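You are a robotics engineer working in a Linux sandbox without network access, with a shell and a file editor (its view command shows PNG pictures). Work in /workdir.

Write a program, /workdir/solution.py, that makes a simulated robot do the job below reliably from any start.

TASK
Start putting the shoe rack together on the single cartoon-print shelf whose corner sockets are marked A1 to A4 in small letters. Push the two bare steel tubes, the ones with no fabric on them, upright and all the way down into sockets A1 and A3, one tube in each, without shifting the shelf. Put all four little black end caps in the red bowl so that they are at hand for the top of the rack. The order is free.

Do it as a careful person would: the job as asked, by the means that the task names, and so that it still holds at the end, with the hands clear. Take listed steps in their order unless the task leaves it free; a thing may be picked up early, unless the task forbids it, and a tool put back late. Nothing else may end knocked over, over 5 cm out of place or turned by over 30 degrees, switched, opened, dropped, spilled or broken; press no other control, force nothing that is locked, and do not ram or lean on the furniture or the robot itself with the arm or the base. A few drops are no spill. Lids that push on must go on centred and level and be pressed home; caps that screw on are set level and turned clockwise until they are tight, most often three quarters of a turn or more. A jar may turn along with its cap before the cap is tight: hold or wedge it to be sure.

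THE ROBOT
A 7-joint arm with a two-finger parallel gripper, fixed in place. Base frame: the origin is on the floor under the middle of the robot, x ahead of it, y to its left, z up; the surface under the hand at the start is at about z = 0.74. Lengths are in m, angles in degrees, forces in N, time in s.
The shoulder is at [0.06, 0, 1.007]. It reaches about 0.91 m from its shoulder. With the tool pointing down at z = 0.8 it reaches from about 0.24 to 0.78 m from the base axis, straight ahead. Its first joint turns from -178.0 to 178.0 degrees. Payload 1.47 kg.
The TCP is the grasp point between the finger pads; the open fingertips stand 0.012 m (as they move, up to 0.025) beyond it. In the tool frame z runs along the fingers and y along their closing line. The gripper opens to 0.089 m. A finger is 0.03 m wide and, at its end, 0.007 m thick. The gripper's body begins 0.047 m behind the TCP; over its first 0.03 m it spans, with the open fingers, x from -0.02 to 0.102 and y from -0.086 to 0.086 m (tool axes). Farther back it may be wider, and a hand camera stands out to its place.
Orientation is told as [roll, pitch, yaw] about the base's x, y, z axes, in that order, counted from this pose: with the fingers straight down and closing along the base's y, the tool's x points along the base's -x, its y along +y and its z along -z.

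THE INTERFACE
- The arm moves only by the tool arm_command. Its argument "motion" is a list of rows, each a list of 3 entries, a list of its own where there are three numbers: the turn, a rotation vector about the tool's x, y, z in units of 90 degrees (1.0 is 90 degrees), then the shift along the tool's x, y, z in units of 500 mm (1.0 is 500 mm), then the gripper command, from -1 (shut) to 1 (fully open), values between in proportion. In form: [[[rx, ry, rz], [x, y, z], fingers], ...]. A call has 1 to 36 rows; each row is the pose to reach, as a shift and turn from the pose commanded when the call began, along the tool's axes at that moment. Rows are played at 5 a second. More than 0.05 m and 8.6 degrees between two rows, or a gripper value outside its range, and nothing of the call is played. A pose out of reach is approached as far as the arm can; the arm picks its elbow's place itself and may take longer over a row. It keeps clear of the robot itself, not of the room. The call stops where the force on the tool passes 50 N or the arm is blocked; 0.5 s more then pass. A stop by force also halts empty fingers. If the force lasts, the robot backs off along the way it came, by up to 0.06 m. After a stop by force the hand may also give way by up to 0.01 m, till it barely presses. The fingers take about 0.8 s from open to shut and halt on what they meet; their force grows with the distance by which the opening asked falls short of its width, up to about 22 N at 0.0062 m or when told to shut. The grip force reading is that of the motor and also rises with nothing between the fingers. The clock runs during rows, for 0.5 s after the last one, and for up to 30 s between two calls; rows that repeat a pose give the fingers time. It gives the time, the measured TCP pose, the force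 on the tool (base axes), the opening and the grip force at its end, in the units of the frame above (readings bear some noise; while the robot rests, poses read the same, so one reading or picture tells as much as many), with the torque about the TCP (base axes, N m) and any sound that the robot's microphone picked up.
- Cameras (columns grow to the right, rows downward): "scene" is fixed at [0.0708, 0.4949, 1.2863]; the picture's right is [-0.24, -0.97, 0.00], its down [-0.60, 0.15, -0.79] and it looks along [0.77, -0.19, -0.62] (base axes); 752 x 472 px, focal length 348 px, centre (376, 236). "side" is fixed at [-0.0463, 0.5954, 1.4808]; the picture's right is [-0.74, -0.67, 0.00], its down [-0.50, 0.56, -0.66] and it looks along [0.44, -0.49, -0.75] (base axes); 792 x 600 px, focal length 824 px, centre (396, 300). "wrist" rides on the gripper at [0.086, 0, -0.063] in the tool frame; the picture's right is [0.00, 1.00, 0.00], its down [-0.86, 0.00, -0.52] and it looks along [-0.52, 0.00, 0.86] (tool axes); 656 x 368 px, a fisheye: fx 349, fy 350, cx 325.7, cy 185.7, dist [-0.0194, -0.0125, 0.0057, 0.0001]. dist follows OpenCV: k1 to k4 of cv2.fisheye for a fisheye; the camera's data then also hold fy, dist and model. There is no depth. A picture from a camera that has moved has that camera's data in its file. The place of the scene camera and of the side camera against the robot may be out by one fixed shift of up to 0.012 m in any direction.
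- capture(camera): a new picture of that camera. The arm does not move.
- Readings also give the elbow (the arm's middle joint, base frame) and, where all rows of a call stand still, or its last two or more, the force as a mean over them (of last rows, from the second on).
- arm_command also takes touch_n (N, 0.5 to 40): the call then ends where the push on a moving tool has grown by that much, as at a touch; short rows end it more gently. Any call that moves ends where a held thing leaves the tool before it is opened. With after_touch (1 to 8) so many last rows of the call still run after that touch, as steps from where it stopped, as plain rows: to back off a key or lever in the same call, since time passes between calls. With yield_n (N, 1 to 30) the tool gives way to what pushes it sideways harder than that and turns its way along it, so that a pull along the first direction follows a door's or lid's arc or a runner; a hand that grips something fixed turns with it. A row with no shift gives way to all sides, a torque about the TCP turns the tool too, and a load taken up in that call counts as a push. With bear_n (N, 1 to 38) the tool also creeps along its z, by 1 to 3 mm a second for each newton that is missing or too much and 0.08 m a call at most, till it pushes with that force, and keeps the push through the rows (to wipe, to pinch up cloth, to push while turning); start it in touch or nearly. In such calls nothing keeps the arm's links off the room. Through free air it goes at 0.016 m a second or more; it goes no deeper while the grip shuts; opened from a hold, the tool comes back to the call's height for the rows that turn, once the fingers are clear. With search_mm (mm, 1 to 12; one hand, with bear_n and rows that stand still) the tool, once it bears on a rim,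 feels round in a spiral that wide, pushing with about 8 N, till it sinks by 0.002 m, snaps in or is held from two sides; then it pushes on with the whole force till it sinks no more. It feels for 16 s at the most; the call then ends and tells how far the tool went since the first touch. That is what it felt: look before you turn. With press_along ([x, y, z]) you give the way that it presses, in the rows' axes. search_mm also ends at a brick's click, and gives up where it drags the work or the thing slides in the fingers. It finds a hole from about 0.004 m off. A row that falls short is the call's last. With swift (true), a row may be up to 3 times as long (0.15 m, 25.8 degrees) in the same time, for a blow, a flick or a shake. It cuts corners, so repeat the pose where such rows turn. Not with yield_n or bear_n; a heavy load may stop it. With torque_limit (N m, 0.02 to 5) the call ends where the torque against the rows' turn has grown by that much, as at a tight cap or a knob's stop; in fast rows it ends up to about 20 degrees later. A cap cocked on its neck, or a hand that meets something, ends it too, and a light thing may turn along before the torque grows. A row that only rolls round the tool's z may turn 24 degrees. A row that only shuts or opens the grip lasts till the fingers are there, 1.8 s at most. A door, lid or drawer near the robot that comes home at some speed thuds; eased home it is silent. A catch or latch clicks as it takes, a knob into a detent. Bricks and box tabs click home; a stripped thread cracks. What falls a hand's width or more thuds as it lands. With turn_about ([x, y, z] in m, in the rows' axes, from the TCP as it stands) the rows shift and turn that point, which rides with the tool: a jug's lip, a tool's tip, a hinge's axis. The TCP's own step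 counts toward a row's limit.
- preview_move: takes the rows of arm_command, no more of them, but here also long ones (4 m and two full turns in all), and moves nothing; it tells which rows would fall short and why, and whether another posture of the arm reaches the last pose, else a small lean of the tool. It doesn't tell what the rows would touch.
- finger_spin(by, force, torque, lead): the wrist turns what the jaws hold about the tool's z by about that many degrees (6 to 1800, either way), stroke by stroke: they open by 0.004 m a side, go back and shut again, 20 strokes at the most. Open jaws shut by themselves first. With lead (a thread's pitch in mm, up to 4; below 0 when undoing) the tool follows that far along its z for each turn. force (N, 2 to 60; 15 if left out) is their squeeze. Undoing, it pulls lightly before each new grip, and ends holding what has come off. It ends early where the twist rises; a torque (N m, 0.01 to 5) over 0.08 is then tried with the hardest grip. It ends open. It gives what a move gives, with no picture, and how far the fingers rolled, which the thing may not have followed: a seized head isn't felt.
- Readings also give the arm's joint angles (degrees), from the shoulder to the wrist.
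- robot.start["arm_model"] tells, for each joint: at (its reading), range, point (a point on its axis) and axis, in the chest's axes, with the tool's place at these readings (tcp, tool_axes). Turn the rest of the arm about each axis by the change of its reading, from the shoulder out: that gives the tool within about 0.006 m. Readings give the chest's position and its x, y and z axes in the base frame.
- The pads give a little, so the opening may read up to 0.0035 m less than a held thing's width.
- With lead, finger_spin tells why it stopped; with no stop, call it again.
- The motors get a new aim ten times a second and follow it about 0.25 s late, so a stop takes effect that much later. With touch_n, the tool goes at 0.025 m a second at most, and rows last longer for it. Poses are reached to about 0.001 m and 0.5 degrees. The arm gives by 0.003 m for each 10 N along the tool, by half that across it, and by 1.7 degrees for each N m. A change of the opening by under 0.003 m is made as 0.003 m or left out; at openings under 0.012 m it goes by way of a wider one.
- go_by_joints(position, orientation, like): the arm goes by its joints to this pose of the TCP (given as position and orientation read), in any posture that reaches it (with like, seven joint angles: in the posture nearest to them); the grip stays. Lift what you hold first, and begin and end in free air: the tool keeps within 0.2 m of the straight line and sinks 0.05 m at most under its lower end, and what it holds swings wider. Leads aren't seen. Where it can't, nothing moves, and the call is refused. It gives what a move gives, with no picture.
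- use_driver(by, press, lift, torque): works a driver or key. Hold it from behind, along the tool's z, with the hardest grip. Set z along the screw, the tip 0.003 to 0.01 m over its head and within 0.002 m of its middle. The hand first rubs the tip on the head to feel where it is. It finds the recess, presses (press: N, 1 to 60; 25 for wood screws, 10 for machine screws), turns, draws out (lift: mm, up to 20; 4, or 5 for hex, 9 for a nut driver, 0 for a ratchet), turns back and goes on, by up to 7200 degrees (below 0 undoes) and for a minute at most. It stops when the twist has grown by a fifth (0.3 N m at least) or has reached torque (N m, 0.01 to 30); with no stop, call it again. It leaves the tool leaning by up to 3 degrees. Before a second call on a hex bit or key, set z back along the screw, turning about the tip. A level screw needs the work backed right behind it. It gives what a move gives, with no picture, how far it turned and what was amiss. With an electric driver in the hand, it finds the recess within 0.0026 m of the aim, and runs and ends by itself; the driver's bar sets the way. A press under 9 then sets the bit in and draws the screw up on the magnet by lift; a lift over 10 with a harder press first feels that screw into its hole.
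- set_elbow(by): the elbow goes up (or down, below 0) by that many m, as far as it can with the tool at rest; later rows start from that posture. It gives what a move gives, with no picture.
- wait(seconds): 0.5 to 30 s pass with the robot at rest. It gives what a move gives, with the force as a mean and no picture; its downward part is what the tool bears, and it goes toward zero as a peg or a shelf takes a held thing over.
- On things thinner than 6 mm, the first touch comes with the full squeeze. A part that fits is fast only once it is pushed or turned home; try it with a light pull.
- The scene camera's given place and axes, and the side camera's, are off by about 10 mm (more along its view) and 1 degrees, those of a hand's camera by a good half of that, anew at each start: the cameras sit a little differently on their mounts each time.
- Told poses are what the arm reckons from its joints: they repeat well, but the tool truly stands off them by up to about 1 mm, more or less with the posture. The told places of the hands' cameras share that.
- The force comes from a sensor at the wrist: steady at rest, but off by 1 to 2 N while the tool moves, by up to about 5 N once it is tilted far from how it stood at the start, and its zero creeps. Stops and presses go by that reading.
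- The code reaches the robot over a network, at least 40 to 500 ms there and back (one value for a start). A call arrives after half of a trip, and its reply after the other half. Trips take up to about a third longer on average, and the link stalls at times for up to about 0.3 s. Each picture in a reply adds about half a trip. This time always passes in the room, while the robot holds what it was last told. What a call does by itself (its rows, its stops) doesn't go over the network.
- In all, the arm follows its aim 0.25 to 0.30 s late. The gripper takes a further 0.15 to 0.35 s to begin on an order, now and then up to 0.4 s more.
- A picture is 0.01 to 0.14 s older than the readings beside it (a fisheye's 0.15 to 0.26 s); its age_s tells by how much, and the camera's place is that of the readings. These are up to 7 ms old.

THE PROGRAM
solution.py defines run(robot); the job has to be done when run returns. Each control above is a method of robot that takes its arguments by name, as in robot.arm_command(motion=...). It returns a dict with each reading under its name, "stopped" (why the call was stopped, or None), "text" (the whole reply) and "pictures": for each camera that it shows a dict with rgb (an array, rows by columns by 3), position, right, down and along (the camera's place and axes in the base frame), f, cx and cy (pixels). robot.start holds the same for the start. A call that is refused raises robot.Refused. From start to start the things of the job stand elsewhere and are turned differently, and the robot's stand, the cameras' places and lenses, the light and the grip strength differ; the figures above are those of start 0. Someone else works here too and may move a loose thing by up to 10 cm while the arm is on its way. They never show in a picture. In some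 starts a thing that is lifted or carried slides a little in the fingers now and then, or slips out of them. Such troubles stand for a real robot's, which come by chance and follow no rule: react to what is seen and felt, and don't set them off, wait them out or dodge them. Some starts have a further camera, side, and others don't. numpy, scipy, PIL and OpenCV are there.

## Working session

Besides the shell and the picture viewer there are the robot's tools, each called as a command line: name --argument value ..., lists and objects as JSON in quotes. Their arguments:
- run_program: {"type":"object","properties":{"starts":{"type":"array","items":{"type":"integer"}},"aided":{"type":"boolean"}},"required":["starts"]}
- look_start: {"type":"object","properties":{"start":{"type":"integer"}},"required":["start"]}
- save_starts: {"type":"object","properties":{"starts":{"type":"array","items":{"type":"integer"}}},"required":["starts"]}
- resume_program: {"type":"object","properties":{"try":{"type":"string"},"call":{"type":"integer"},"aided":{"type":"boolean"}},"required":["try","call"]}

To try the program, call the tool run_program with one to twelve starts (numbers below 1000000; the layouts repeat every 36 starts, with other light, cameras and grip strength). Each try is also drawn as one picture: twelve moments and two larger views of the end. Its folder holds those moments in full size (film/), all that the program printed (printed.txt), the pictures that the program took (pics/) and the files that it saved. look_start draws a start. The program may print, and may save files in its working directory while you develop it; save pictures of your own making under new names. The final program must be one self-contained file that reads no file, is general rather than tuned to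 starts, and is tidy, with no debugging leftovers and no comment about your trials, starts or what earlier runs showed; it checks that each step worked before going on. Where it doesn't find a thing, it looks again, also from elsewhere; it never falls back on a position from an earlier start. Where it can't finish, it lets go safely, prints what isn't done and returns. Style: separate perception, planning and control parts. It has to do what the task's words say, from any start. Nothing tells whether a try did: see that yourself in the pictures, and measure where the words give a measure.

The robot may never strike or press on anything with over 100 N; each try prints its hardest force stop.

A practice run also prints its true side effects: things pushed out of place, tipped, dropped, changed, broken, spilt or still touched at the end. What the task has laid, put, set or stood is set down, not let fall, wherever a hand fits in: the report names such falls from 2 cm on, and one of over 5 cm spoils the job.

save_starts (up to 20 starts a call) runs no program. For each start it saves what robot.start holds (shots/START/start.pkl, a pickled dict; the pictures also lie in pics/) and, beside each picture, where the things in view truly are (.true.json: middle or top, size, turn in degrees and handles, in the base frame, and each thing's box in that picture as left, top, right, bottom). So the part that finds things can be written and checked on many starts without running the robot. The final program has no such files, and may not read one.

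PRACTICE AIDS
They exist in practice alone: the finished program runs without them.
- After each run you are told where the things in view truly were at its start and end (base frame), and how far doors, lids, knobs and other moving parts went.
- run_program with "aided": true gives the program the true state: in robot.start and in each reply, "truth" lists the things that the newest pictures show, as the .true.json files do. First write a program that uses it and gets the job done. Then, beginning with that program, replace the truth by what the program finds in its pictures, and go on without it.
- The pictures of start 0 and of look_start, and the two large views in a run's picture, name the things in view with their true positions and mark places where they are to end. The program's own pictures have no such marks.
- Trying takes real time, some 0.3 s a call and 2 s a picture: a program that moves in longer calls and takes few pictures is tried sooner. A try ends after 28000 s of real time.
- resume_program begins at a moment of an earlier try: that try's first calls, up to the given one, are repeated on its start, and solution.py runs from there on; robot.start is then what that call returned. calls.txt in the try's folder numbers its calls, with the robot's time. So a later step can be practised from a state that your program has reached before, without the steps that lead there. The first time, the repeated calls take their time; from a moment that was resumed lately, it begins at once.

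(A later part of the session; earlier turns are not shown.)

```bash
cd /workdir; cat src/e_job.py
```

```text
# ------------------------------------------------------------------------------------------------
# The job
# ------------------------------------------------------------------------------------------------

class Job:
    """Looks, plans and moves step by step, and checks each step before the next."""

    MAX_TROUBLES = 20
    LIKELY_CAP, SURE_CAP, SURE_TUBE = 0.42, 0.9, 0.29  # scores of finds

    def __init__(self, robot):
        self.arm = Arm(robot)
        self.kin = Kinematics(robot.start)
        self.world = World()
        self.planner = Planner(self.kin, self.world)
        self.calibration = Calibration()
        self.overviews = []
        self.surveys = 0
        self.sockets_known = False
        self.bowl_shift = np.zeros(3)  # how far the hand has slid the bowl
        self.letdowns = []  # places where a thing was sought in vain
        self.source = None  # where the held thing was taken: (pose, balls that cover it)

    # Looking and getting about

    def look(self):
        picture = self.arm.picture()
        return View(picture, self.arm.p, self.arm.R, self.arm.width, self.calibration)

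    def check(self, stopped):
        if stopped:
            raise Trouble(f"the move was stopped: {stopped}")
        if self.source and self.arm.width < 0.005:
            raise Trouble("the fingers are empty")

    def balls(self):
        return hand_balls(self.arm.width, self.source[1] if self.source else None)

    def travel(self, goal, floor=BOWL_HEIGHT - 0.01):
        hops = next(self.planner.routes(self.arm.angles, goal, self.balls(), floor), None)
        if hops is None:
            raise Trouble("there is no clear way")
        places, axes, _, _ = self.kin.forward(hops)
        places[-1], axes[-1] = goal.p, goal.R
        for hop in zip(places, axes, hops):
            self.check(self.arm.hop(*hop))
        distance, angle = self.arm.miss(goal)
        if distance > 0.008 or angle > 3:
            raise Trouble("the hand fell short of its goal")

    def open_to(self, opening):
        if abs(self.arm.opening - opening) > 0.002:
            self.arm.grip(opening)

    def look_down_at(self, place, height, yaw=None):
        """A view of a place from above, or None if the camera can't get there."""
        for pose in self.planner.looks(place, height, self.arm.angles, yaw)[:1]:
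            self.travel(pose)
            return self.look()
        return None

    def sweep(self):
        """Views from high up, fanning out each way till the table ends; each sweep differs a little."""
        self.open_to(FULL_OPENING)
        shift, radius, height = ((0, 0.52, 0.45), (12, 0.45, 0.4), (-6, 0.58, 0.4))[self.surveys % 3]
        self.surveys += 1
        first = len(self.overviews)
        for steps in (range(0, -5, -1), range(1, 5)):
            for step in steps:
                azimuth = shift + 24 * step
                eye = self.kin.place(azimuth, radius, self.world.table + height)
                self.travel(Pose.placing(CAMERA, eye, azimuth - 90, LOOK_PITCH))
                self.overviews.append(self.look())
                if self.surveys == 1:
                    self.calibration.table_colour = table_colour(self.overviews)
                if abs(step) > 1 and self.overviews[-1].bareness().mean() < 0.2:
                    break
        self.calibration.place = camera_place(self.overviews)
        return self.overviews[first:]

    def peek_round_bowl(self):
        """Slanting views of the table under the bowl's rim."""
        views = []
        for side in 30 * self.surveys + np.arange(0, 360, 72):
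            foot = at_height(self.world.bowl + 0.06 * heading(side), self.world.table)
            for pose in self.planner.peeks(foot, side, self.arm.angles)[:1]:
                self.travel(pose)
                views.append(self.look())
        return views

    def survey(self):
        """Finds the shelf, the bowl, and the caps and tubes that are still to be fetched."""
        world, views = self.world, self.sweep()
        ground = np.array([view.eye for view in views])
        low, high = ground.min(0)[:2] - 0.45, ground.max(0)[:2] + 0.45

        def chart(height, step, blocks=()):
            middle = at_height((low + high) / 2, world.table + height)
            return Chart(views, middle, (high - low) / 2, step, blocks=blocks)

        def ground_chart():
            return chart(TUBE_RADIUS, 0.002, bowl_blocks(world) + kit_blocks(world))

        bowls = find_bowl(chart(BOWL_HEIGHT, 0.003))
        world.bowl = bowls[0][1] if bowls else None
        if not self.sockets_known:
            self.find_sockets(find_shelves(chart(POST_HEIGHT - 0.006, 0.005)))
        if world.bowl is not None:
            self.inspect_bowl()
        self.choose_caps(find_caps(ground_chart()))
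        if world.bowl is not None and len(self.likely_caps()) < world.caps_missing:
            views += self.peek_round_bowl()
            self.choose_caps(find_caps(ground_chart()))
        self.choose_tubes(find_tubes(ground_chart()))

    def likeliest(self, found):
        """The finds within reach, the likeliest first.

        Finds count less far from the shelf's front or behind it, and where a thing was sought in vain.
        """
        middle, inward = self.world.shelf
        front = middle - heading(inward) * SHELF_WIDTH / 2
        for thing in found:
            thing.score *= np.interp(gap(thing.p, front), (0.5, 0.7), (1.0, 0.5))
            thing.score *= np.interp((thing.p - front) @ heading(inward), (0.0, 0.05), (1.0, 0.5))
            thing.score *= 0.7 ** sum(gap(thing.p, place) < 0.03 for place in self.letdowns)
        return sorted((thing for thing in found if 0.14 < gap(thing.p, self.kin.shoulder) < 0.85
                       and all(block.distance(thing.p) > 0.005 for block in kit_blocks(self.world))),
                      key=lambda thing: -thing.score)

    def choose_caps(self, found):
        """Keeps as many finds as caps are missing, and all sure ones."""
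        self.world.caps = [cap for rank, cap in enumerate(self.likeliest(found))
                           if rank < self.world.caps_missing or cap.score > self.SURE_CAP]

    def choose_tubes(self, found):
        """Looks at the likeliest finds from close above, and keeps the best as far as tubes are missing."""
        missing, tubes, found = len(WANTED_SOCKETS) - len(self.filled()), [], self.likeliest(found)
        for _ in range(6):
            if not found or sum(tube.score > self.SURE_TUBE for tube in tubes) == missing:
                break
            tube = found[0]
            across = min(tube.yaw + 90, tube.yaw - 90, key=lambda yaw: abs(wrap(yaw - self.arm.pose.yaw)))
            view = self.look_down_at(tube.p, 0.2, across)
            ends = [locate_tube(view, tube, tube.yaw + turn) for turn in (0, 180)] if view else []
            if any(ends):
                tubes.append(max(filter(None, ends), key=lambda seen: seen.score))
            else:
                self.letdowns.append(tube.p)
            found = [other for other in found
                     if tube_block(tube).distance(other.p) > 0.01 or abs(wrap(2 * (other.yaw - tube.yaw))) > 40]
        self.world.tubes = sorted(tubes, key=lambda tube: -tube.score)[:missing]

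    def likely_caps(self):
        return [cap for cap in self.world.caps if cap.score > self.LIKELY_CAP]

    def find_sockets(self, shelves):
        """Reads the marks at the corners of the likely shelves till both wanted sockets are known."""
        world = self.world
        filled = {mark: world.sockets[mark] for mark in self.filled()}
        for _, middle, yaw in shelves[:3]:
            inward = yaw + 90 * np.sign(heading(yaw + 90) @ (middle - self.kin.shoulder))
            world.shelf, world.sockets = None, dict(filled)
            corners = shelf_corners(at_height(middle, world.table + POST_HEIGHT), inward)
            for socket in filled.values():
                corners.sort(key=lambda corner: gap(corner.p, socket.p))
                if gap(corners[0].p, socket.p) < SHELF_WIDTH / 2:
                    socket.p = corners.pop(0).p
            for corner in corners:
                mark, socket = self.read_corner(corner)
                if mark:
                    world.shelf = (middle, inward)
                if mark in WANTED_SOCKETS:
                    world.sockets.setdefault(mark, socket)
                if len(world.sockets) == len(WANTED_SOCKETS):
                    return self.fit_shelf()
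        world.shelf, world.sockets = None, filled
        raise Trouble("the sockets were not found")

    def read_corner(self, socket):
        """The mark and true place of the socket at about a given place; it looks from several sides."""
        for height, turn in ((0.225, -60), (0.16, 60), (0.23, 60), (0.23, 180)):
            view = self.look_down_at(socket.p, height, socket.inward + turn)
            if view is None:
                continue
            score, place = locate_socket(view, socket.p, 0.05)
            if score < 0.3:
                break
            mark = read_mark(view, replace(socket, p=place))
            if mark:
                return mark, replace(socket, p=place)
        return "", socket

    def fit_shelf(self):
        self.sockets_known = True
        a, b = self.world.sockets.values()
        if abs(gap(a.p, b.p) - SHELF_LENGTH) < 0.015:
            across = bearing(b.p - a.p) + 90
            a.inward = b.inward = across + 180 * (abs(wrap(across - a.inward)) > 90)
            self.world.shelf = ((a.p + b.p + SHELF_WIDTH * heading(a.inward)) / 2, a.inward)

    def inspect_bowl(self):
        """Finds the bowl anew from close above and counts the caps in it."""
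        for _ in range(3):
            view = self.look_down_at(self.world.bowl, 0.2)
            bowl = view and locate_bowl(view, self.world.bowl)
            if bowl is None:
                break
            moved, self.world.bowl = gap(bowl, self.world.bowl), bowl
            if moved < 0.025:
                self.world.stowed = caps_in_bowl(view, bowl)
                return
        raise Trouble("the bowl is not where it was")

    def filled(self):
        return [mark for mark, socket in self.world.sockets.items() if socket.filled]

    # Taking hold and letting go

    def take(self, grasp, above_table, widths, balls, lift):
        """Feels for the table from just above a grasp, shuts the fingers and lifts."""
        met = self.arm.touch(at_height((0, 0), grasp.p[2] - above_table - 0.006 - self.arm.aim_p[2]))
        error = self.arm.p[2] + above_table - grasp.p[2]
        if not met or error > 0.005:
            raise Trouble("the fingers did not come down on the table")
        self.arm.move(grasp.raised(error), 0.004)
        self.arm.grip(0)
        if not widths[0] < self.arm.width < widths[1]:
            raise Trouble(f"the fingers shut to {self.arm.width:.4f} m")
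        self.source = (grasp.raised(error), balls)
        self.check(self.arm.move(grasp.raised(lift), 0.01))

    def release(self):
        self.source = None
        self.arm.grip(max(self.arm.width, 2 * STEM_RADIUS) + 0.009)

    def let_go(self):
        """Puts a held thing back where it was taken, and lifts the hand clear."""
        if self.source and self.arm.width > 0.005:
            try:
                self.arm.shift(0.03 * UP, 0.01)
                self.travel(self.source[0].raised(0.065))
            except Trouble as trouble:
                print(f"Setting it down here, as {trouble}.")
            self.arm.touch(at_height((0, 0), self.world.table - self.arm.p[2]), step=0.003)
        self.release()
        self.arm.shift(np.clip(self.world.table + 0.11 - self.arm.p[2], 0.0, 0.09) * UP, 0.01)

    # Caps

    def pick_cap(self, cap):
        """Takes a cap by its stem; gives how far it will hang below the TCP."""
        for _ in range(3):
            grasp, opening = self.planner.cap_grasp(cap, self.arm.angles)
            self.open_to(opening)
            self.travel(grasp.raised(0.06))
            seen = locate_cap(self.look(), cap)
            if seen is None:
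                raise Trouble("no cap shows at its place")
            shift, cap.p = seen.p - cap.p, seen.p
            if np.linalg.norm(shift) < 0.008:
                break
        grasp = grasp.shifted(shift)
        self.check(self.arm.move(grasp.raised(0.025), 0.01))
        seen = locate_cap(self.look(), cap)
        if seen is None or gap(seen.p, cap.p) > 0.006:
            raise Trouble("the cap has moved")
        grasp = grasp.shifted(seen.p - cap.p)
        self.check(self.arm.move(grasp.raised(0.016), 0.01))
        self.world.caps.remove(cap)
        self.take(grasp, CAP_HANG - FINGER_REACH, (0.007, 0.022), CAP_BALL, 2 * CAP_HEIGHT)
        return cap_hang(grasp.pitch)

    def centre_over_bowl(self, height):
        """Brings the hand this high over the rim's middle, following the bowl if it has moved; gives the view."""
        for _ in range(3):
            self.check(self.arm.move(Pose(self.world.bowl + height * UP, self.planner.bowl_yaw(self.arm.angles))))
            view = self.look()
            bowl = locate_bowl(view, self.world.bowl)
            if bowl is None:
                break
            moved, self.world.bowl = gap(bowl, self.world.bowl), bowl
            if moved < 0.012:
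                return view
        raise Trouble("the bowl is not where it was")

    def carry_cap(self, hang):
        """Carries the held cap low over the table, and from well before the bowl just above its rim."""
        world, arm = self.world, self.arm
        outward, yaw = unit(at_height(arm.p - world.bowl, 0)), self.planner.bowl_yaw(arm.angles)
        low = Pose(at_height(world.bowl + (BOWL_RADIUS + 0.13) * outward, arm.p[2]), yaw)
        over = Pose(world.bowl + (hang + 0.016) * UP, yaw)
        beside = over.shifted((BOWL_RADIUS + 0.02) * outward)
        if (arm.p - low.p) @ outward > 0.03 and self.planner.fits(low, self.balls()):
            self.travel(low, CAP_HEIGHT)
        self.check(arm.shift(at_height((0, 0), over.p[2] - arm.aim_p[2]), 0.01))
        self.travel(beside if self.planner.fits(beside, self.balls()) else over)
        self.check(arm.shift(-0.01 * UP))

    def place_cap(self, hang):
        """Sets the held cap down on a free spot of the bowl's floor."""
        world, arm = self.world, self.arm
        floor = world.table + BOWL_FLOOR + hang
        for _ in range(3):
            view = self.centre_over_bowl(hang + 0.005)
            yaw = arm.pose.yaw
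            for spot in self.planner.bowl_spots(world.stowed + caps_in_bowl(view, world.bowl), yaw, arm.width)[:4]:
                self.check(arm.move(Pose(at_height(spot, floor + 0.024), yaw), 0.008))
                met = arm.touch(-0.032 * UP)
                self.check(None)
                if met and arm.p[2] < floor + 0.009:
                    break
            bowl = locate_bowl(self.look(), world.bowl)
            if met and arm.p[2] < floor + 0.016 and bowl is not None and gap(bowl, arm.p) < BOWL_FLOOR_RADIUS:
                self.release()
                world.stowed.append(arm.p - world.bowl)
                self.check(arm.shift(0.065 * UP, 0.01))
                return
            self.check(arm.shift(at_height((0, 0), world.bowl[2] + hang + 0.005 - arm.aim_p[2]), 0.01))
        raise Trouble("the cap could not be set down in the bowl")

    def slide_bowl(self, lack):
        """Eases the bowl to where lack(its middle) is nil, with shut fingers on the inside of its wall."""
        world, arm = self.world, self.arm
        above, depth, wall = FINGER_REACH + 0.02, 0.02, 0.038
        self.open_to(0)
        self.travel(Pose(world.bowl + above * UP, self.planner.bowl_yaw(arm.angles)))
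        self.centre_over_bowl(above)
        way, before = self.planner.bowl_slide(lack), world.bowl
        self.check(arm.move(Pose(before + (FINGER_REACH - depth) * UP, arm.pose.yaw), 0.008))
        arm.touch(way + wall * unit(way), 4.0, 0.004)
        self.check(arm.shift(-0.006 * unit(way) + (depth + 0.02) * UP, 0.008))
        world.bowl = before + way
        self.centre_over_bowl(above)
        self.bowl_shift += world.bowl - before
        if gap(world.bowl, before) < 0.004:
            raise Trouble("the bowl did not slide")

    def uncover(self, cap):
        self.slide_bowl(lambda bowl: CAP_ROOM + 0.01 - gap(bowl, cap.p))

    def bowl_astray(self):
        return self.world.bowl is not None and np.linalg.norm(self.bowl_shift) > BOWL_LEEWAY

    def return_bowl(self):
        self.slide_bowl(lambda bowl: gap(bowl, self.world.bowl - self.bowl_shift) - 0.75 * BOWL_LEEWAY)

    # Tubes

    def pick_tube(self, tube):
        """Takes a tube with the hand leaning; gives the end that is to go down, in the tool frame."""
        for _ in range(3):
            grasps = self.planner.tube_grasps(tube)
            if not grasps:
                raise Trouble("there is no room for the fingers at the tube")
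            _, grasp, opening = grasps[0]
            self.open_to(opening)
            self.travel(grasp.raised(0.07))
            seen = locate_tube(self.look(), tube, grasp.yaw)
            if seen is None:
                raise Trouble("no tube shows at its place")
            turn, shift = wrap(seen.yaw - grasp.yaw), seen.p - tube.p
            grasp = Pose(seen.p + Rotation.from_euler("z", turn, degrees=True).apply(grasp.p - tube.p),
                         seen.yaw, grasp.pitch)
            tube.p, tube.yaw = seen.p, seen.yaw
            if np.linalg.norm(shift) < 0.01 and abs(turn) < 4:
                break
        self.check(self.arm.move(grasp.raised(0.02), 0.01))
        seen = locate_tube(self.look(), tube, grasp.yaw)
        if seen is None or gap(seen.p, tube.p) > 0.01 or abs(wrap(seen.yaw - tube.yaw)) > 5:
            raise Trouble("the tube has moved")
        self.check(self.arm.move(grasp.raised(0.012), 0.01))
        self.world.tubes.remove(tube)
        tip = grasp.R.T @ (tube.p - heading(grasp.yaw) * TUBE_LENGTH / 2 - grasp.p)
        self.take(grasp, 0.0007, (0.007, 0.013), tube_balls(tip), 0.065)
        return tip

    def gauge_tip(self, tip, socket, yaw):
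        """Measures the held tube's end till it is found about where it was thought to be."""
        for _ in range(4):
            thought, tip = tip, self.measure_tip(tip, socket, yaw)
            if np.linalg.norm(tip - thought) < 0.008:
                return tip
        raise Trouble("the tube's end could not be made out")

    def measure_tip(self, tip, socket, yaw):
        """Finds the held tube's end in the tool frame: its direction by sight, its height by touch."""
        *sightings, over_bar = self.planner.gauge_poses(socket, tip, yaw)
        views = []
        for pose in sightings:
            self.check(self.arm.move(pose, 0.015))
            views.append(self.look())
        origin, ray, score = sight_tip(views, tip)
        if score < 0.35:
            raise Trouble("the tube's end does not show")
        sighted = origin + ray * np.linalg.norm(tip - origin)
        self.check(self.arm.move(over_bar.shifted(over_bar.R @ (tip - sighted)), 0.015))
        met = self.arm.touch(-0.028 * UP, step=0.001)
        self.check(None)
        if not met:
            raise Trouble("the tube did not meet the side bar")
        tip = point_at_level(origin, ray, self.look(), socket.p[2])
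        self.check(self.arm.shift(0.012 * UP, 0.006))
        return tip

    def sight_socket(self, socket, reach):
        score, place = locate_socket(self.look(), socket.p, reach)
        if score < 0.45:
            self.sockets_known = False
            raise Trouble("the socket is not where it was")
        socket.p = place

    def depth(self, tip, socket):
        """How far the held tube's end is below the socket's rim."""
        return socket.p[2] - self.arm.point(tip)[2]

    def push_down(self, tip, socket):
        """Pushes the held tube down, rocking it about its end if it jams; tells whether it sits fast."""
        arm, upright = self.arm, self.arm.pose
        arm.touch((self.depth(tip, socket) - BORE_DEPTH) * UP, 12.0)
        firm = arm.touch(-0.012 * UP, max(12.0 - arm.force[2], 2.0)) or arm.force[2] > 4.0
        likelier = 1 if upright.pitch < -TUBE_PITCH - 2 else -1
        for lean in likelier * np.array([3, 6, -3, -6]):
            if firm and self.depth(tip, socket) < BORE_DEPTH - 0.002:
                arm.move(Pose.placing(tip, arm.point(tip), upright.yaw, upright.pitch + lean), 0.002)
                firm = arm.touch(-0.018 * UP, 12.0) or arm.force[2] > 4.0
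        return firm and self.depth(tip, socket) > 0.01

    def stand_tube(self, tip, socket):
        """Lines the held tube up over the socket, lowers it in and pushes it down."""
        arm = self.arm
        yaw = self.planner.stand_yaw(socket, tip, arm.angles)
        self.travel(self.planner.sight_pose(socket, 0.025, tip, yaw))
        self.sight_socket(socket, 0.025)
        for nudge in (0.0, 0.0, 0.002, -0.002, 0.004, -0.004):
            tip = self.gauge_tip(tip, socket, yaw)
            self.check(arm.move(self.planner.sight_pose(socket, 0.011, tip, yaw), 0.01))
            self.sight_socket(socket, 0.008)
            aim = socket.p + nudge * heading(yaw)
            self.check(arm.shift(aim + 0.003 * UP - arm.point(tip), 0.004))
            arm.settle(tip, aim)
            on_rim = arm.touch(-0.008 * UP, step=0.001) and self.depth(tip, socket) < 0.0035
            self.check(None)
            if not on_rim and self.push_down(tip, socket):
                break
            self.check(arm.move(arm.pose.raised(self.depth(tip, socket) + 0.02), 0.005))
        else:
            raise Trouble("the tube did not go into the socket")
        self.source, socket.filled = None, True
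        arm.move(arm.pose)
        socket.p = at_height(arm.point(TUBE_GRIP), socket.p[2])
        arm.grip(0.032)
        self.check(arm.shift(-0.07 * arm.R[:, 2], 0.01))
        self.check(arm.shift(0.06 * UP))

    def press_home(self, socket):
        """Presses on a standing tube's top with shut fingers, and feels that it is all the way down."""
        arm = self.arm
        home = self.planner.press_pose(socket.p + (TUBE_LENGTH - BORE_DEPTH) * UP)
        arm.grip(0)
        self.travel(home.raised(0.035))
        self.check(arm.move(home.raised(0.014), 0.01))
        socket.filled = arm.touch(-0.022 * UP)
        for force in (18.0, 26.0):
            if socket.filled and not socket.home:
                arm.touch(-0.032 * UP, force, 0.001)
                arm.move(home.raised(arm.p[2] - home.p[2] + 0.008), 0.004)
                socket.home = arm.touch(-0.014 * UP) and arm.p[2] - home.p[2] < 0.0015
        self.check(arm.move(home.raised(0.04), 0.01))
        if not socket.home:
            raise Trouble("the tube stands too high" if socket.filled else "no tube stands in the socket")

    # The whole

    def fetch_cap(self, cap):
        if gap(cap.p, self.world.bowl) < CAP_ROOM:
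            self.seek(self.uncover, cap)
        hang = self.seek(self.pick_cap, cap)
        self.carry_cap(hang)
        self.place_cap(hang)

    def fetch_tube(self, free):
        """Takes the likeliest tube to the free socket that is farthest from the other tube."""
        tube, *others = self.world.tubes
        socket = max(free, key=lambda s: min([gap(s.p, other.p) for other in others], default=0))
        self.stand_tube(self.seek(self.pick_tube, tube), socket)
        self.press_home(socket)

    def step(self):
        """Does the next thing that is to be done, the doubtful ones last; tells whether all is done."""
        world = self.world
        free = [socket for socket in world.sockets.values() if not socket.filled]
        loose = [socket for socket in world.sockets.values() if socket.filled and not socket.home]
        if self.likely_caps() and world.bowl is not None:
            self.fetch_cap(min(self.likely_caps(), key=lambda cap: gap(cap.p, world.bowl)))
        elif world.tubes and free:
            self.fetch_tube(free)
        elif self.bowl_astray():
            self.return_bowl()
        elif loose:
            self.press_home(loose[0])
        elif world.caps and world.bowl is not None:
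            self.fetch_cap(world.caps[0])
        else:
            if world.bowl is not None:
                self.inspect_bowl()
            if self.undone():
                raise Trouble(" and ".join(self.undone()))
            return True
        return False

    def seek(self, action, thing):
        """Does an action on a lying thing, and remembers the place if it fails before the thing is held."""
        try:
            return action(thing)
        except Trouble:
            if not self.source:
                self.letdowns.append(thing.p)
            raise

    def undone(self):
        left = [f"socket {mark} has no tube" for mark in WANTED_SOCKETS if mark not in self.filled()]
        left += [f"the tube in {mark} is not all the way down" for mark in self.filled()
                 if not self.world.sockets[mark].home]
        if self.world.caps_missing > 0:
            left.append(f"only {len(self.world.stowed)} of {CAP_COUNT} caps are in the bowl")
        if self.bowl_astray():
            left.append("the bowl is out of place")
        return left

    def work(self):
        for _ in range(self.MAX_TROUBLES):
            try:
                self.survey()
                while not self.step():
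                    pass
                print("Done: the tubes stand in A1 and A3 and the caps are in the bowl.")
                return
            except (Trouble, self.arm.robot.Refused) as trouble:
                print(f"Looking again, as {trouble}.")
                self.let_go()
        print("Not done: " + " and ".join(self.undone()) + ".")


def run(robot):
    Job(robot).work()
```

```bash
cd /workdir; cat src/a_head.py src/c_planning.py
```

```text
"""Stand two steel tubes in sockets A1 and A3 of a shelf and put four end caps in a bowl.

Lengths are in metres, angles in degrees, forces in newtons; places are in the base frame.
The file has four parts: perception, planning, control, and the job that joins them.
"""
from dataclasses import dataclass, field, replace

import cv2
import numpy as np
from scipy import ndimage
from scipy.spatial.transform import Rotation

# The things of the job.
TABLE_GUESS = 0.74
TUBE_LENGTH, TUBE_RADIUS = 0.165, 0.005
CAP_HEIGHT, CAP_RADIUS, STEM_RADIUS, FLANGE_HEIGHT = 0.017, 0.008, 0.005, 0.003
BOWL_HEIGHT, BOWL_RADIUS, BOWL_FLOOR, BOWL_FLOOR_RADIUS = 0.048, 0.067, 0.004, 0.040
SHELF_LENGTH, SHELF_WIDTH = 0.424, 0.228  # between the sockets' middles
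POST_HEIGHT, POST_RADIUS, BORE_RADIUS, BORE_DEPTH = 0.038, 0.008, 0.006, 0.018
MARK_OFFSET = 0.019  # from a socket's middle to its mark's
STROKES = {  # the marks' letters as lines through x, y pairs, in millimetres
    "A": (-5.4, -2.8, -3.1, 3.0, -0.7, -2.8, -1.4, -1.1, -4.6, -1.1),
    "1": (1.3, 1.9, 3.1, 3.0, 3.1, -2.6, 1.3, -2.6, 5.0, -2.6),
    "2": (1.1, 1.9, 1.6, 2.7, 2.7, 3.0, 3.8, 2.7, 4.3, 1.7, 3.8, 0.5, 1.6, -1.4, 1.1, -2.6, 4.7, -2.6),
    "3": (1.1, 1.9, 1.6, 2.7, 2.7, 3.0, 3.8, 2.7, 4.3, 1.7, 3.8, 0.6, 2.5, 0.1, 3.9, -0.3, 4.5, -1.3,
          4.0, -2.4, 2.8, -2.8, 1.6, -2.4, 1.0, -1.6),
    "4": (3.8, -2.8, 3.8, 3.0, 0.9, -1.3, 5.0, -1.3),
}
CAP_ROOM = 0.087  # the fingers reach no cap that is nearer to the bowl's middle
BOWL_LEEWAY = 0.04  # how far from its place the hand may leave the bowl
CLUTTER_HEIGHT = 0.12
CAP_COUNT = 4
WANTED_SOCKETS = ("A1", "A3")

# The hand.
FULL_OPENING = 0.089
FINGER_REACH, FINGER_HALF_WIDTH = 0.025, 0.015  # nearly shut fingers, from the TCP
CAP_HANG = FINGER_REACH + FLANGE_HEIGHT + 0.0015  # a held cap's foot, from the TCP
OPEN_FINGERTIP = np.array([0.013, 0.0496, 0.0124])  # the corner that the camera sees, in the tool frame
TUBE_GRIP = np.array([-0.013, 0.0, 0.023])  # where a held tube's axis passes the pads
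CAMERA = np.array([0.086, 0.0, -0.063])
SIGHT_RANGE = 0.75  # farther off, the camera no longer shows small things
LOOK_PITCH = 20.0  # at this pitch the part of the picture that the fingers leave free faces down
TUBE_PITCH = 45.0  # the hand leans this much to take a tube, and as much the other way to stand it

UP = np.array([0.0, 0.0, 1.0])
TOOL_DOWN = np.diag([-1.0, 1.0, -1.0])


class Trouble(Exception):
    """A step did not work out; the text says what was seen or felt."""


def unit(v):
    return v / np.linalg.norm(v, axis=-1, keepdims=True)


def wrap(angle):
    return (angle + 180.0) % 360.0 - 180.0


def heading(angle):
    """The level unit vector at this angle from the base's x."""
    return np.array([np.cos(np.radians(angle)), np.sin(np.radians(angle)), 0.0])


def bearing(v):
    return float(np.degrees(np.arctan2(v[1], v[0])))


def at_height(p, z):
    return np.array([p[0], p[1], z])


def gap(a, b):
    """The level distance between two places."""
    return float(np.hypot(a[0] - b[0], a[1] - b[1]))


def tool_axes(orientation):
    return Rotation.from_euler("xyz", orientation, degrees=True).as_matrix() @ TOOL_DOWN


@dataclass(frozen=True)
class Pose:
    """A pose of the hand with a level closing line. A positive pitch raises the camera's side."""
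    p: np.ndarray
    yaw: float
    pitch: float = 0.0

    @property
    def R(self):
        return tool_axes([0.0, self.pitch, self.yaw])

    @staticmethod
    def placing(point, place, yaw, pitch):
        """The pose that brings a point of the tool frame to a place."""
        return Pose(place - tool_axes([0.0, pitch, yaw]) @ point, yaw, pitch)

    def shifted(self, by):
        return replace(self, p=self.p + by)

    def raised(self, by):
        return self.shifted(by * UP)


@dataclass
class Block:
    """An upright prism with rounded corners that stands for a thing in the way."""
    p: np.ndarray
    bottom: float
    top: float
    radius: float = 0.0
    half: tuple = (0.0, 0.0)
    yaw: float = 0.0

    def distance(self, points):
        d = points - self.p
        a = np.maximum(np.abs(d @ heading(self.yaw)) - self.half[0], 0.0)
        b = np.maximum(np.abs(d @ heading(self.yaw + 90)) - self.half[1], 0.0)
        level = np.hypot(a, b) - self.radius
        rise = np.maximum(points[..., 2] - self.top, self.bottom - points[..., 2])
        return (np.hypot(np.maximum(level, 0.0), np.maximum(rise, 0.0))
                + np.minimum(np.maximum(level, rise), 0.0))

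    def sight_gap(self, places, eyes):
        """By how much the lines from places to eyes above them pass by its top."""
        return self.distance(places + (eyes - places) * (self.top - places[..., 2:]) / (eyes - places)[..., 2:])


@dataclass(eq=False)
class Cap:
    p: np.ndarray  # its middle
    score: float  # how much it looks like one


@dataclass(eq=False)
class Tube:
    p: np.ndarray  # its middle
    yaw: float
    score: float


@dataclass(eq=False)
class Socket:
    p: np.ndarray  # the middle of its rim
    inward: float  # the bearing of the side bar that runs from it
    filled: bool = False
    home: bool = False  # whether its tube was measured to be all the way down


@dataclass
class World:
    """What is known of the table and the things on it."""
    table: float = TABLE_GUESS
    bowl: np.ndarray = None  # the middle of its rim
    stowed: list = field(default_factory=list)  # where caps stand in the bowl, from its middle
    caps: list = field(default_factory=list)  # those outside the bowl
    tubes: list = field(default_factory=list)  # those that lie about
    shelf: tuple = None  # its middle and the bearing of its side bars
    sockets: dict = field(default_factory=dict)  # by their marks

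    @property
    def caps_missing(self):
        return CAP_COUNT - len(self.stowed)


# ------------------------------------------------------------------------------------------------
# Planning
# ------------------------------------------------------------------------------------------------

class Kinematics:
    """The arm's joints, solved for many poses at once."""

    REST = np.radians([0.0, 15.0, 0.0, 110.0, 0.0, 60.0, 0.0])
    PULL = np.array([0.0, 0.0, 1.0, 0.0, 0.35, 0.0, 0.0])
    ROLL = np.radians(155.0)  # up to here the last joint is well clear of its stops

    def __init__(self, start):
        model = start["arm_model"]
        origin, chest = np.array(start["chest position"]), np.array(start["chest axes"])
        self.zero = np.radians(model["at"])
        self.low, self.high = np.radians(model["range"]).T
        self.points = origin + np.array(model["point"]) @ chest
        self.axes = unit(np.array(model["axis"]) @ chest)
        self.tcp = origin + np.array(model["tcp"]) @ chest
        self.tool = (np.array(model["tool_axes"]) @ chest).T
        self.shoulder = self.points[1]

    def azimuth(self, p):
        return bearing(p - self.shoulder)

    def place(self, azimuth, radius, z):
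        return at_height(self.shoulder + radius * heading(azimuth), z)

    def forward(self, q):
        n = len(q)
        R, t = np.tile(np.eye(3), (n, 1, 1)), np.zeros((n, 3))
        points, axes = np.empty((n, 7, 3)), np.empty((n, 7, 3))
        for j in range(7):
            points[:, j], axes[:, j] = R @ self.points[j] + t, R @ self.axes[j]
            R = R @ Rotation.from_rotvec(np.outer(q[:, j] - self.zero[j], self.axes[j])).as_matrix()
            t = points[:, j] - R @ self.points[j]
        return R @ self.tcp + t, R @ self.tool, points, axes

    def seed(self, poses):
        """Plain elbow-up postures to start the search from."""
        q = np.tile(self.REST, (len(poses), 1))
        for row, pose in zip(q, poses):
            azimuth = self.azimuth(pose.p)
            row[0], row[6] = np.radians([azimuth, wrap(azimuth - pose.yaw - 180.0)])
        return q

    def solve(self, goal_p, goal_R, q):
        """Joint angles (radians) for the goals, searched from q, and which goals are reached."""
        for step in range(60):
            p, R, points, axes = self.forward(q)
            turn = Rotation.from_matrix(goal_R @ R.transpose(0, 2, 1)).as_rotvec()
            error = np.hstack([goal_p - p, 0.25 * turn])
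            J = np.concatenate([np.cross(axes, p[:, None] - points), 0.25 * axes], 2)
            inverse = J @ np.linalg.inv(J.transpose(0, 2, 1) @ J + 1e-4 * np.eye(6))
            pull = self.PULL * (self.REST - q)
            pull[:, 6] = 6.0 * (np.clip(q[:, 6], -self.ROLL, self.ROLL) - q[:, 6])
            pull *= 0.25 if step < 50 else 0.0
            rest = error - np.einsum("nji,nj->ni", J, pull)
            dq = pull + np.einsum("nij,nj->ni", inverse, rest)
            q = q + dq * np.minimum(1.0, 0.25 / (np.abs(dq).max(1, keepdims=True) + 1e-9))
        inside = np.all((q > self.low + 0.03) & (q < self.high - 0.03), 1)
        return q, inside & (np.linalg.norm(error, axis=1) < 0.001)

    def postures(self, poses):
        return self.solve(np.array([s.p for s in poses]), np.array([s.R for s in poses]), self.seed(poses))

    @staticmethod
    def strain(q):
        """How near the postures come to a joint's stop, full stretch or a straight wrist."""
        d = np.degrees(q)
        over = [np.abs(d[:, 6]) - 150, 45 - d[:, 3], d[:, 3] - 155, 25 - d[:, 5],
                d[:, 5] - 135, np.abs(d[:, 4]) - 80, np.abs(d[:, 2]) - 45]
        return np.sum(np.maximum(0.0, np.array(over) / 15.0) ** 2, 0)


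def hand_balls(opening, held=None):
    """Balls (x, y, z, radius) that cover the hand and what it holds, in the tool frame."""
    balls = [(0.085, 0, -0.07, 0.026), (0.06, 0, -0.1, 0.018), (-0.045, 0, -0.12, 0.026),
             (0, 0, -0.19, 0.045), (0, 0, -0.25, 0.055)]
    for side in (-1, 1):
        y = side * opening / 2
        balls += [(x, y + side * 0.0035, z, 0.0045)
                  for x in (-0.012, -0.004, 0.004, 0.012) for z in (0.022, 0.014, 0.007)]
        balls += [(x, y + side * 0.007, z, 0.009) for x in (-0.008, 0.008) for z in (0, -0.012, -0.024)]
        balls += [(0, y + side * 0.014, -0.04, 0.018), (0, y + side * 0.035, -0.065, 0.018),
                  (0, side * 0.025, -0.115, 0.042), (0, side * 0.02, -0.15, 0.042)]
    balls = np.array(balls, float)
    return balls if held is None else np.vstack([balls, held])


def tube_balls(tip):
    points = tip - np.outer(np.linspace(0.004, TUBE_LENGTH - 0.004, 15), unit(tip - TUBE_GRIP))
    return np.column_stack([points, np.full(len(points), 0.007)])


CAP_BALL = np.array([[0.0, 0.0, FINGER_REACH, 0.011]])


def cap_hang(pitch):
    """How far below the upright hand's TCP a cap reaches that was taken at this pitch."""
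    return CAP_HANG + CAP_RADIUS * abs(np.sin(np.radians(pitch)))


def shelf_corners(middle, inward):
    """Where a shelf's sockets are, the near ones first."""
    return [Socket(middle + (side * SHELF_LENGTH * heading(inward + 90) - SHELF_WIDTH * heading(inward + turn)) / 2,
                   inward + turn) for turn in (0, 180) for side in (-1, 1)]


def kit_blocks(world):
    """The shelf, and the ground to either side of it where the other parts of the kit lie.

    Till the shelf is known, these may lie anywhere.
    """
    if world.shelf is None:
        return [Block(np.zeros(3), world.table, world.table + CLUTTER_HEIGHT, 2.0)]
    (middle, yaw), z = world.shelf, world.table
    inward, along = heading(yaw), heading(yaw + 90)
    blocks = [Block(middle, z, z + POST_HEIGHT, 0.0, (SHELF_WIDTH / 2 - 0.008, SHELF_LENGTH / 2), yaw)]
    for side in (-1, 1):
        bar = middle + side * along * SHELF_LENGTH / 2
        blocks += [Block(bar, z, z + POST_HEIGHT, POST_RADIUS, (SHELF_WIDTH / 2, 0), yaw),
                   Block(bar + side * along * 0.25 + inward * 0.206, z, z + CLUTTER_HEIGHT, 0.0, (0.3, 0.2), yaw)]
    return blocks


def bowl_blocks(world):
    """The bowl as three steps that widen upward."""
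    if world.bowl is None:
        return []
    levels = np.linspace(world.table, world.table + BOWL_HEIGHT, 4)
    return [Block(world.bowl, *step) for step in zip(levels, levels[1:], np.linspace(0.054, BOWL_RADIUS + 0.002, 3))]


def tube_block(tube):
    z = tube.p[2]
    return Block(tube.p, z - TUBE_RADIUS, z + TUBE_RADIUS, TUBE_RADIUS, (TUBE_LENGTH / 2 - 0.003, 0), tube.yaw)


def blocks_of(world, but=None):
    """All that stands on the table, but for the one thing that the hand is to work on."""
    z = world.table
    blocks = [Block(c.p, z, z + CAP_HEIGHT, CAP_RADIUS) for c in world.caps if c is not but]
    blocks += [tube_block(t) for t in world.tubes if t is not but]
    if world.bowl is not but:
        blocks += bowl_blocks(world)
    blocks += [Block(s.p, z, s.p[2] - BORE_DEPTH + TUBE_LENGTH, 0.012)
               for s in world.sockets.values() if s.filled]
    return blocks + kit_blocks(world)


class Planner:
    """Chooses grasps, looks and ways that the arm can reach and that keep clear of things."""

    def __init__(self, kinematics, world):
        self.kin, self.world = kinematics, world

    def clearance(self, q, balls, but=None, floor=None):
        """The room round hand and wrist in each posture.

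        At work the fingers may be at the table. On its way the hand keeps above a floor,
        the height of the loose things, for these may have been moved.
        """
        p, R, points, axes = self.kin.forward(q)
        hand = p[:, None] + np.einsum("nij,kj->nki", R, balls[:, :3])
        forearm = np.stack([points[:, 5] - d * axes[:, 4] for d in (0.0, 0.08, 0.16)], 1)
        centres = np.concatenate([hand, forearm], 1)
        radii = np.concatenate([balls[:, 3], np.full(3, 0.06)])
        room = centres[..., 2] - self.world.table
        room = np.where(radii < 0.015, np.inf, room) if floor is None else room - floor
        for block in blocks_of(self.world, but):
            room = np.minimum(room, block.distance(centres))
        return (room - radii).min(1)

    def rank(self, options, costs, balls, but=None, wanted=0.015, least=-0.002, now=None):
        """Orders options (equally long lists of poses) by clearance, strain and their own costs."""
        q, reached = self.kin.postures([s for option in options for s in option])
        shape = (len(options), -1)
        room = self.clearance(q, balls, but).reshape(shape).min(1)
        strain = np.where(reached, self.kin.strain(q), np.inf).reshape(shape).max(1)
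        total = np.array(costs) + strain + 12.0 * np.maximum(0.0, 1.0 - room / wanted) ** 2
        if now is not None:
            total += 0.15 * np.abs(q[:, 6].reshape(shape)[:, 0] - now[6])
        return [(options[k], total[k]) for k in np.argsort(total)
                if np.isfinite(total[k]) and room[k] > least]

    def fits(self, pose, balls):
        return bool(self.rank([[pose]], [0.0], balls, least=0.005))

    def looks(self, place, height, now, yaw=None):
        """Poses from which the camera sees a place from about straight above, the best first."""
        options, costs = [], []
        for lean in (0, 15):
            for turn in range(0, 360, 20):
                eye = place + height * (UP + np.tan(np.radians(lean)) * unit(at_height(self.kin.shoulder - place, 0)))
                options.append([Pose.placing(CAMERA, eye, turn, LOOK_PITCH)])
                costs.append(lean / 10 + (0 if yaw is None else abs(wrap(turn - yaw)) / 60))
        return [option[0] for option, _ in self.rank(options, costs, hand_balls(FULL_OPENING),
                                                     wanted=0.04, least=0.02, now=now)]

    def peeks(self, place, side, now):
        """Poses from which the camera sees a place slantwise from one side, the best first."""
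        options, costs = [], []
        for height in (0.18, 0.24, 0.3):
            eye = place + height * (UP + 0.7 * heading(side))
            for turn, pitch in ((180, 0.0), (90, LOOK_PITCH), (-90, LOOK_PITCH)):
                options.append([Pose.placing(CAMERA, eye, side + turn, pitch)])
                costs.append(10 * height)
        return [option[0] for option, _ in self.rank(options, costs, hand_balls(FULL_OPENING),
                                                     wanted=0.04, least=0.02, now=now)]

    def bowl_yaw(self, now):
        """The hand's yaw for work in the bowl; quarter turns keep the caps in a square."""
        low = self.world.bowl - (BOWL_HEIGHT - BOWL_FLOOR - CAP_HANG) * UP
        yaws = np.arange(0, 360, 15)
        options = [[Pose(low, yaw), Pose(low + 0.06 * UP, yaw)] for yaw in yaws]
        ranked = self.rank(options, 2.0 * (yaws % 90 > 0), hand_balls(0.03), self.world.bowl,
                           wanted=0.04, least=0.005, now=now)
        if not ranked:
            raise Trouble("there is no room for the hand at the bowl")
        return ranked[0][0][0].yaw

    def bowl_spots(self, taken, yaw, width):
        """Places on the bowl's floor with room for the fingers, the outer and roomier ones first."""
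        half = np.array([FINGER_HALF_WIDTH, width / 2 + 0.011])
        axes = np.array([heading(yaw), heading(yaw + 90)])
        steps = np.arange(-0.024, 0.025, 0.002)
        spots = np.array([(x, y) for x in steps for y in steps])
        room = BOWL_FLOOR_RADIUS + 0.006 - np.linalg.norm(np.abs(spots) + half, axis=1)
        for place in taken:
            apart = np.abs(spots - axes @ place) - half
            room = np.minimum(room, np.linalg.norm(np.maximum(apart, 0), axis=1)
                              + np.minimum(apart.max(1), 0) - STEM_RADIUS)
        merit = np.minimum(room, 0.004) + 0.1 * np.abs(spots).min(1)
        chosen = []
        for spot in spots[np.argsort(-merit)]:
            if all(np.linalg.norm(spot - other) > 0.015 for other in chosen):
                chosen.append(spot)
        return [self.world.bowl + spot @ axes for spot in chosen]

    def bowl_slide(self, lack):
        """The short, clear shift of the bowl that does most to lessen lack(its middle), a length."""
        bowl = self.world.bowl
        ways = np.array([length * heading(angle) for length in np.arange(0.0, 0.061, 0.005)
                         for angle in range(0, 360, 10)])
        costs = np.array([max(lack(bowl + way), 0.0) + 0.1 * np.linalg.norm(way) for way in ways])
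        for block in blocks_of(self.world, bowl):
            room = block.distance(at_height(bowl, block.bottom) + ways)
            costs[room < min(room[0], BOWL_RADIUS + 0.004)] = np.inf
        if costs.min() > costs[0] - 0.003:
            raise Trouble("there is no room to slide the bowl")
        return ways[costs.argmin()]

    def cap_grasp(self, cap, now):
        """The grasp of a cap and the opening to come down with."""
        tips = self.world.table + CAP_HANG - FINGER_REACH
        for opening in (0.034, 0.026, 0.021):
            options, costs = [], []
            for pitch in (0, 20, -20, 35, 50):
                inset = 0.4 * FINGER_HALF_WIDTH * np.cos(np.radians(pitch))  # from the fingers' lowest corner
                edge = np.array([(inset - FINGER_HALF_WIDTH) * np.sign(pitch), 0.0, FINGER_REACH])
                lift = inset * abs(np.sin(np.radians(pitch)))
                for yaw in range(0, 360, 10):
                    grasp = Pose.placing(edge, at_height(cap.p, tips + lift), yaw, pitch)
                    options.append([grasp, grasp.raised(0.02), grasp.raised(0.06)])
                    eye = grasp.raised(0.025).p + grasp.R @ CAMERA
                    hidden = bowl_blocks(self.world)[-1].sight_gap(cap.p, eye) < CAP_RADIUS
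                    costs.append(abs(pitch) / 10 + 20 * hidden)
            ranked = self.rank(options, costs, hand_balls(opening), cap, wanted=0.01, now=now)
            if ranked and (ranked[0][1] < 8 or opening < 0.025):
                return ranked[0][0][0], opening
        raise Trouble("there is no room for the fingers at the cap")

    def tube_grasps(self, tube):
        """Leaning grasps of a tube as (cost, pose, opening), the best first."""
        corner = np.array([-FINGER_HALF_WIDTH, 0.0, FINGER_REACH])
        found = []
        for opening, narrow in ((0.032, 0.0), (0.024, 1.0), (0.018, 3.0)):
            options, costs = [], []
            for yaw in (tube.yaw, tube.yaw + 180):
                for ahead in (0.09, 0.08, 0.1, 0.07, 0.11):
                    place = tube.p + heading(yaw) * (ahead - TUBE_LENGTH / 2) - 0.0043 * UP
                    grasp = Pose.placing(corner, place, yaw, TUBE_PITCH)
                    options.append([grasp, grasp.raised(0.02), grasp.raised(0.07)])
                    costs.append(narrow + abs(ahead - 0.09) * 50)
            found += [(cost, option[0], opening) for option, cost
                      in self.rank(options, costs, hand_balls(opening), tube, wanted=0.008)]
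        return sorted(found, key=lambda f: f[0])

    def gauge_poses(self, socket, tip, yaw):
        """Poses that show a held tube's end against the print, and last one with it over the side bar."""
        inside = at_height(self.world.shelf[0] - socket.p, 0.0)
        poses = [tip_before(socket.p + share * inside, 0.02, tip, yaw) for share in (0.44, 0.37, 0.3)]
        over_bar = socket.p + 0.035 * heading(socket.inward) + 0.015 * UP
        return [*poses, Pose.placing(tip, over_bar, yaw, upright_pitch(tip))]

    def sight_pose(self, socket, height, tip, yaw):
        """The pose that shows a socket next to a held tube's end, which stays so high above its rim."""
        side = heading(yaw + 90)
        side *= np.copysign(0.02, side @ (self.world.shelf[0] - socket.p))
        return tip_before(socket.p + side, height, tip, yaw)

    def stand_yaw(self, socket, tip, now):
        """The hand's yaw for standing a held tube in a socket."""
        options, costs = [], []
        for yaw in range(0, 360, 10):
            home = Pose.placing(tip, socket.p - BORE_DEPTH * UP, yaw, upright_pitch(tip))
            options.append([home, home.raised(0.05), home.shifted(-0.07 * home.R[:, 2]),
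                            self.sight_pose(socket, 0.011, tip, yaw), *self.gauge_poses(socket, tip, yaw)[::3]])
            costs.append((abs(wrap(yaw - socket.inward)) / 60) ** 2)
        ranked = self.rank(options, costs, hand_balls(0.034), wanted=0.025, least=0.005, now=now)
        if not ranked:
            raise Trouble("there is no room for the hand at the socket")
        return ranked[0][0][0].yaw

    def press_pose(self, top):
        """The pose, as upright as the arm's reach allows, with the shut fingertips on a tube's top.

        Leaning fingertips meet the near side of its rim, and are set to do so close to their low edge.
        """
        options, costs = [], []
        for pitch in (0, -10, -20, -30):
            contact = np.array([FINGER_HALF_WIDTH - 0.004 if pitch else TUBE_RADIUS, 0.0, FINGER_REACH])
            for turn in (0, -20, 20, -40, 40):
                yaw = self.kin.azimuth(top) + turn
                pose = Pose.placing(contact, top - TUBE_RADIUS * heading(yaw), yaw, pitch)
                options.append([pose, pose.raised(0.04)])
                costs.append(abs(pitch) / 10 + abs(turn) / 40)
        q, reached = self.kin.postures([pose for option in options for pose in option])
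        costs += np.where(reached, self.kin.strain(q), np.inf).reshape(-1, 2).max(1)
        if not np.isfinite(costs.min()):
            raise Trouble("the tube's top is out of reach")
        return options[costs.argmin()][0]

    def hops(self, now, final, goal, z, radius):
        """Postures that lead from one to another, at least at height z and at most at a radius."""
        here = self.kin.forward(now[None])[0][0]
        ends = np.array([(self.kin.azimuth(p), min(gap(p, self.kin.shoulder), radius), max(p[2], z))
                         for p in (here, goal)])
        count = int(np.ceil(max(gap(here, goal) / 0.2, np.abs(final - now)[:6].max() / 0.7,
                                abs(final[6] - now[6]) / 1.6, 1e-3)))
        shares = np.linspace(0.0, 1.0, count + 1)[:, None]
        seeds = now + shares * (final - now)
        seeds[:, 6] = np.clip(seeds[:, 6], -self.kin.ROLL, self.kin.ROLL)
        places = np.array([self.kin.place(*c) for c in ends[0] + shares * (ends[1] - ends[0])])
        q, reached = self.kin.solve(places, self.kin.forward(seeds)[1], seeds)
        used = np.ones(count + 1, bool)
        used[0], used[-1] = (np.linalg.norm(a - b) > 0.01 for a, b in ((places[0], here), (places[-1], goal)))
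        return np.vstack([q[used], final]) if reached[used].all() else None

    def routes(self, now, goal, balls, floor):
        """Yields clear ways to a pose as lists of postures, low and direct ones first."""
        (final,), (reached,) = self.kin.postures([goal])
        if not reached:
            return
        needed = min(0.02, self.clearance(np.array([now, final]), balls, floor=floor).min() - 0.003)
        for rise in (0.0, 0.08, 0.11, 0.14, 0.18, 0.22, 0.27, 0.33):
            for radius in (np.inf, 0.55, 0.45):
                hops = self.hops(now, final, goal.p, self.world.table + rise, radius)
                if hops is None:
                    continue
                path = np.vstack([np.linspace(a, b, 16) for a, b in zip([now, *hops], hops)])
                if self.clearance(path, balls, floor=floor).min() >= needed:
                    yield hops


def upright_pitch(tip):
    """The hand's pitch at which a held tube with this tip (tool frame) points straight down."""
    direction = tip - TUBE_GRIP
    return -float(np.degrees(np.arctan2(direction[0], direction[2])))


def tip_before(place, height, tip, yaw):
    """The pose with a held tube upright and its end so high on the camera's line of sight to a place."""
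    pitch = upright_pitch(tip)
    ray = tool_axes([0.0, pitch, yaw]) @ (tip - CAMERA)
    return Pose.placing(tip, place + height * ray / ray[2], yaw, pitch)
```

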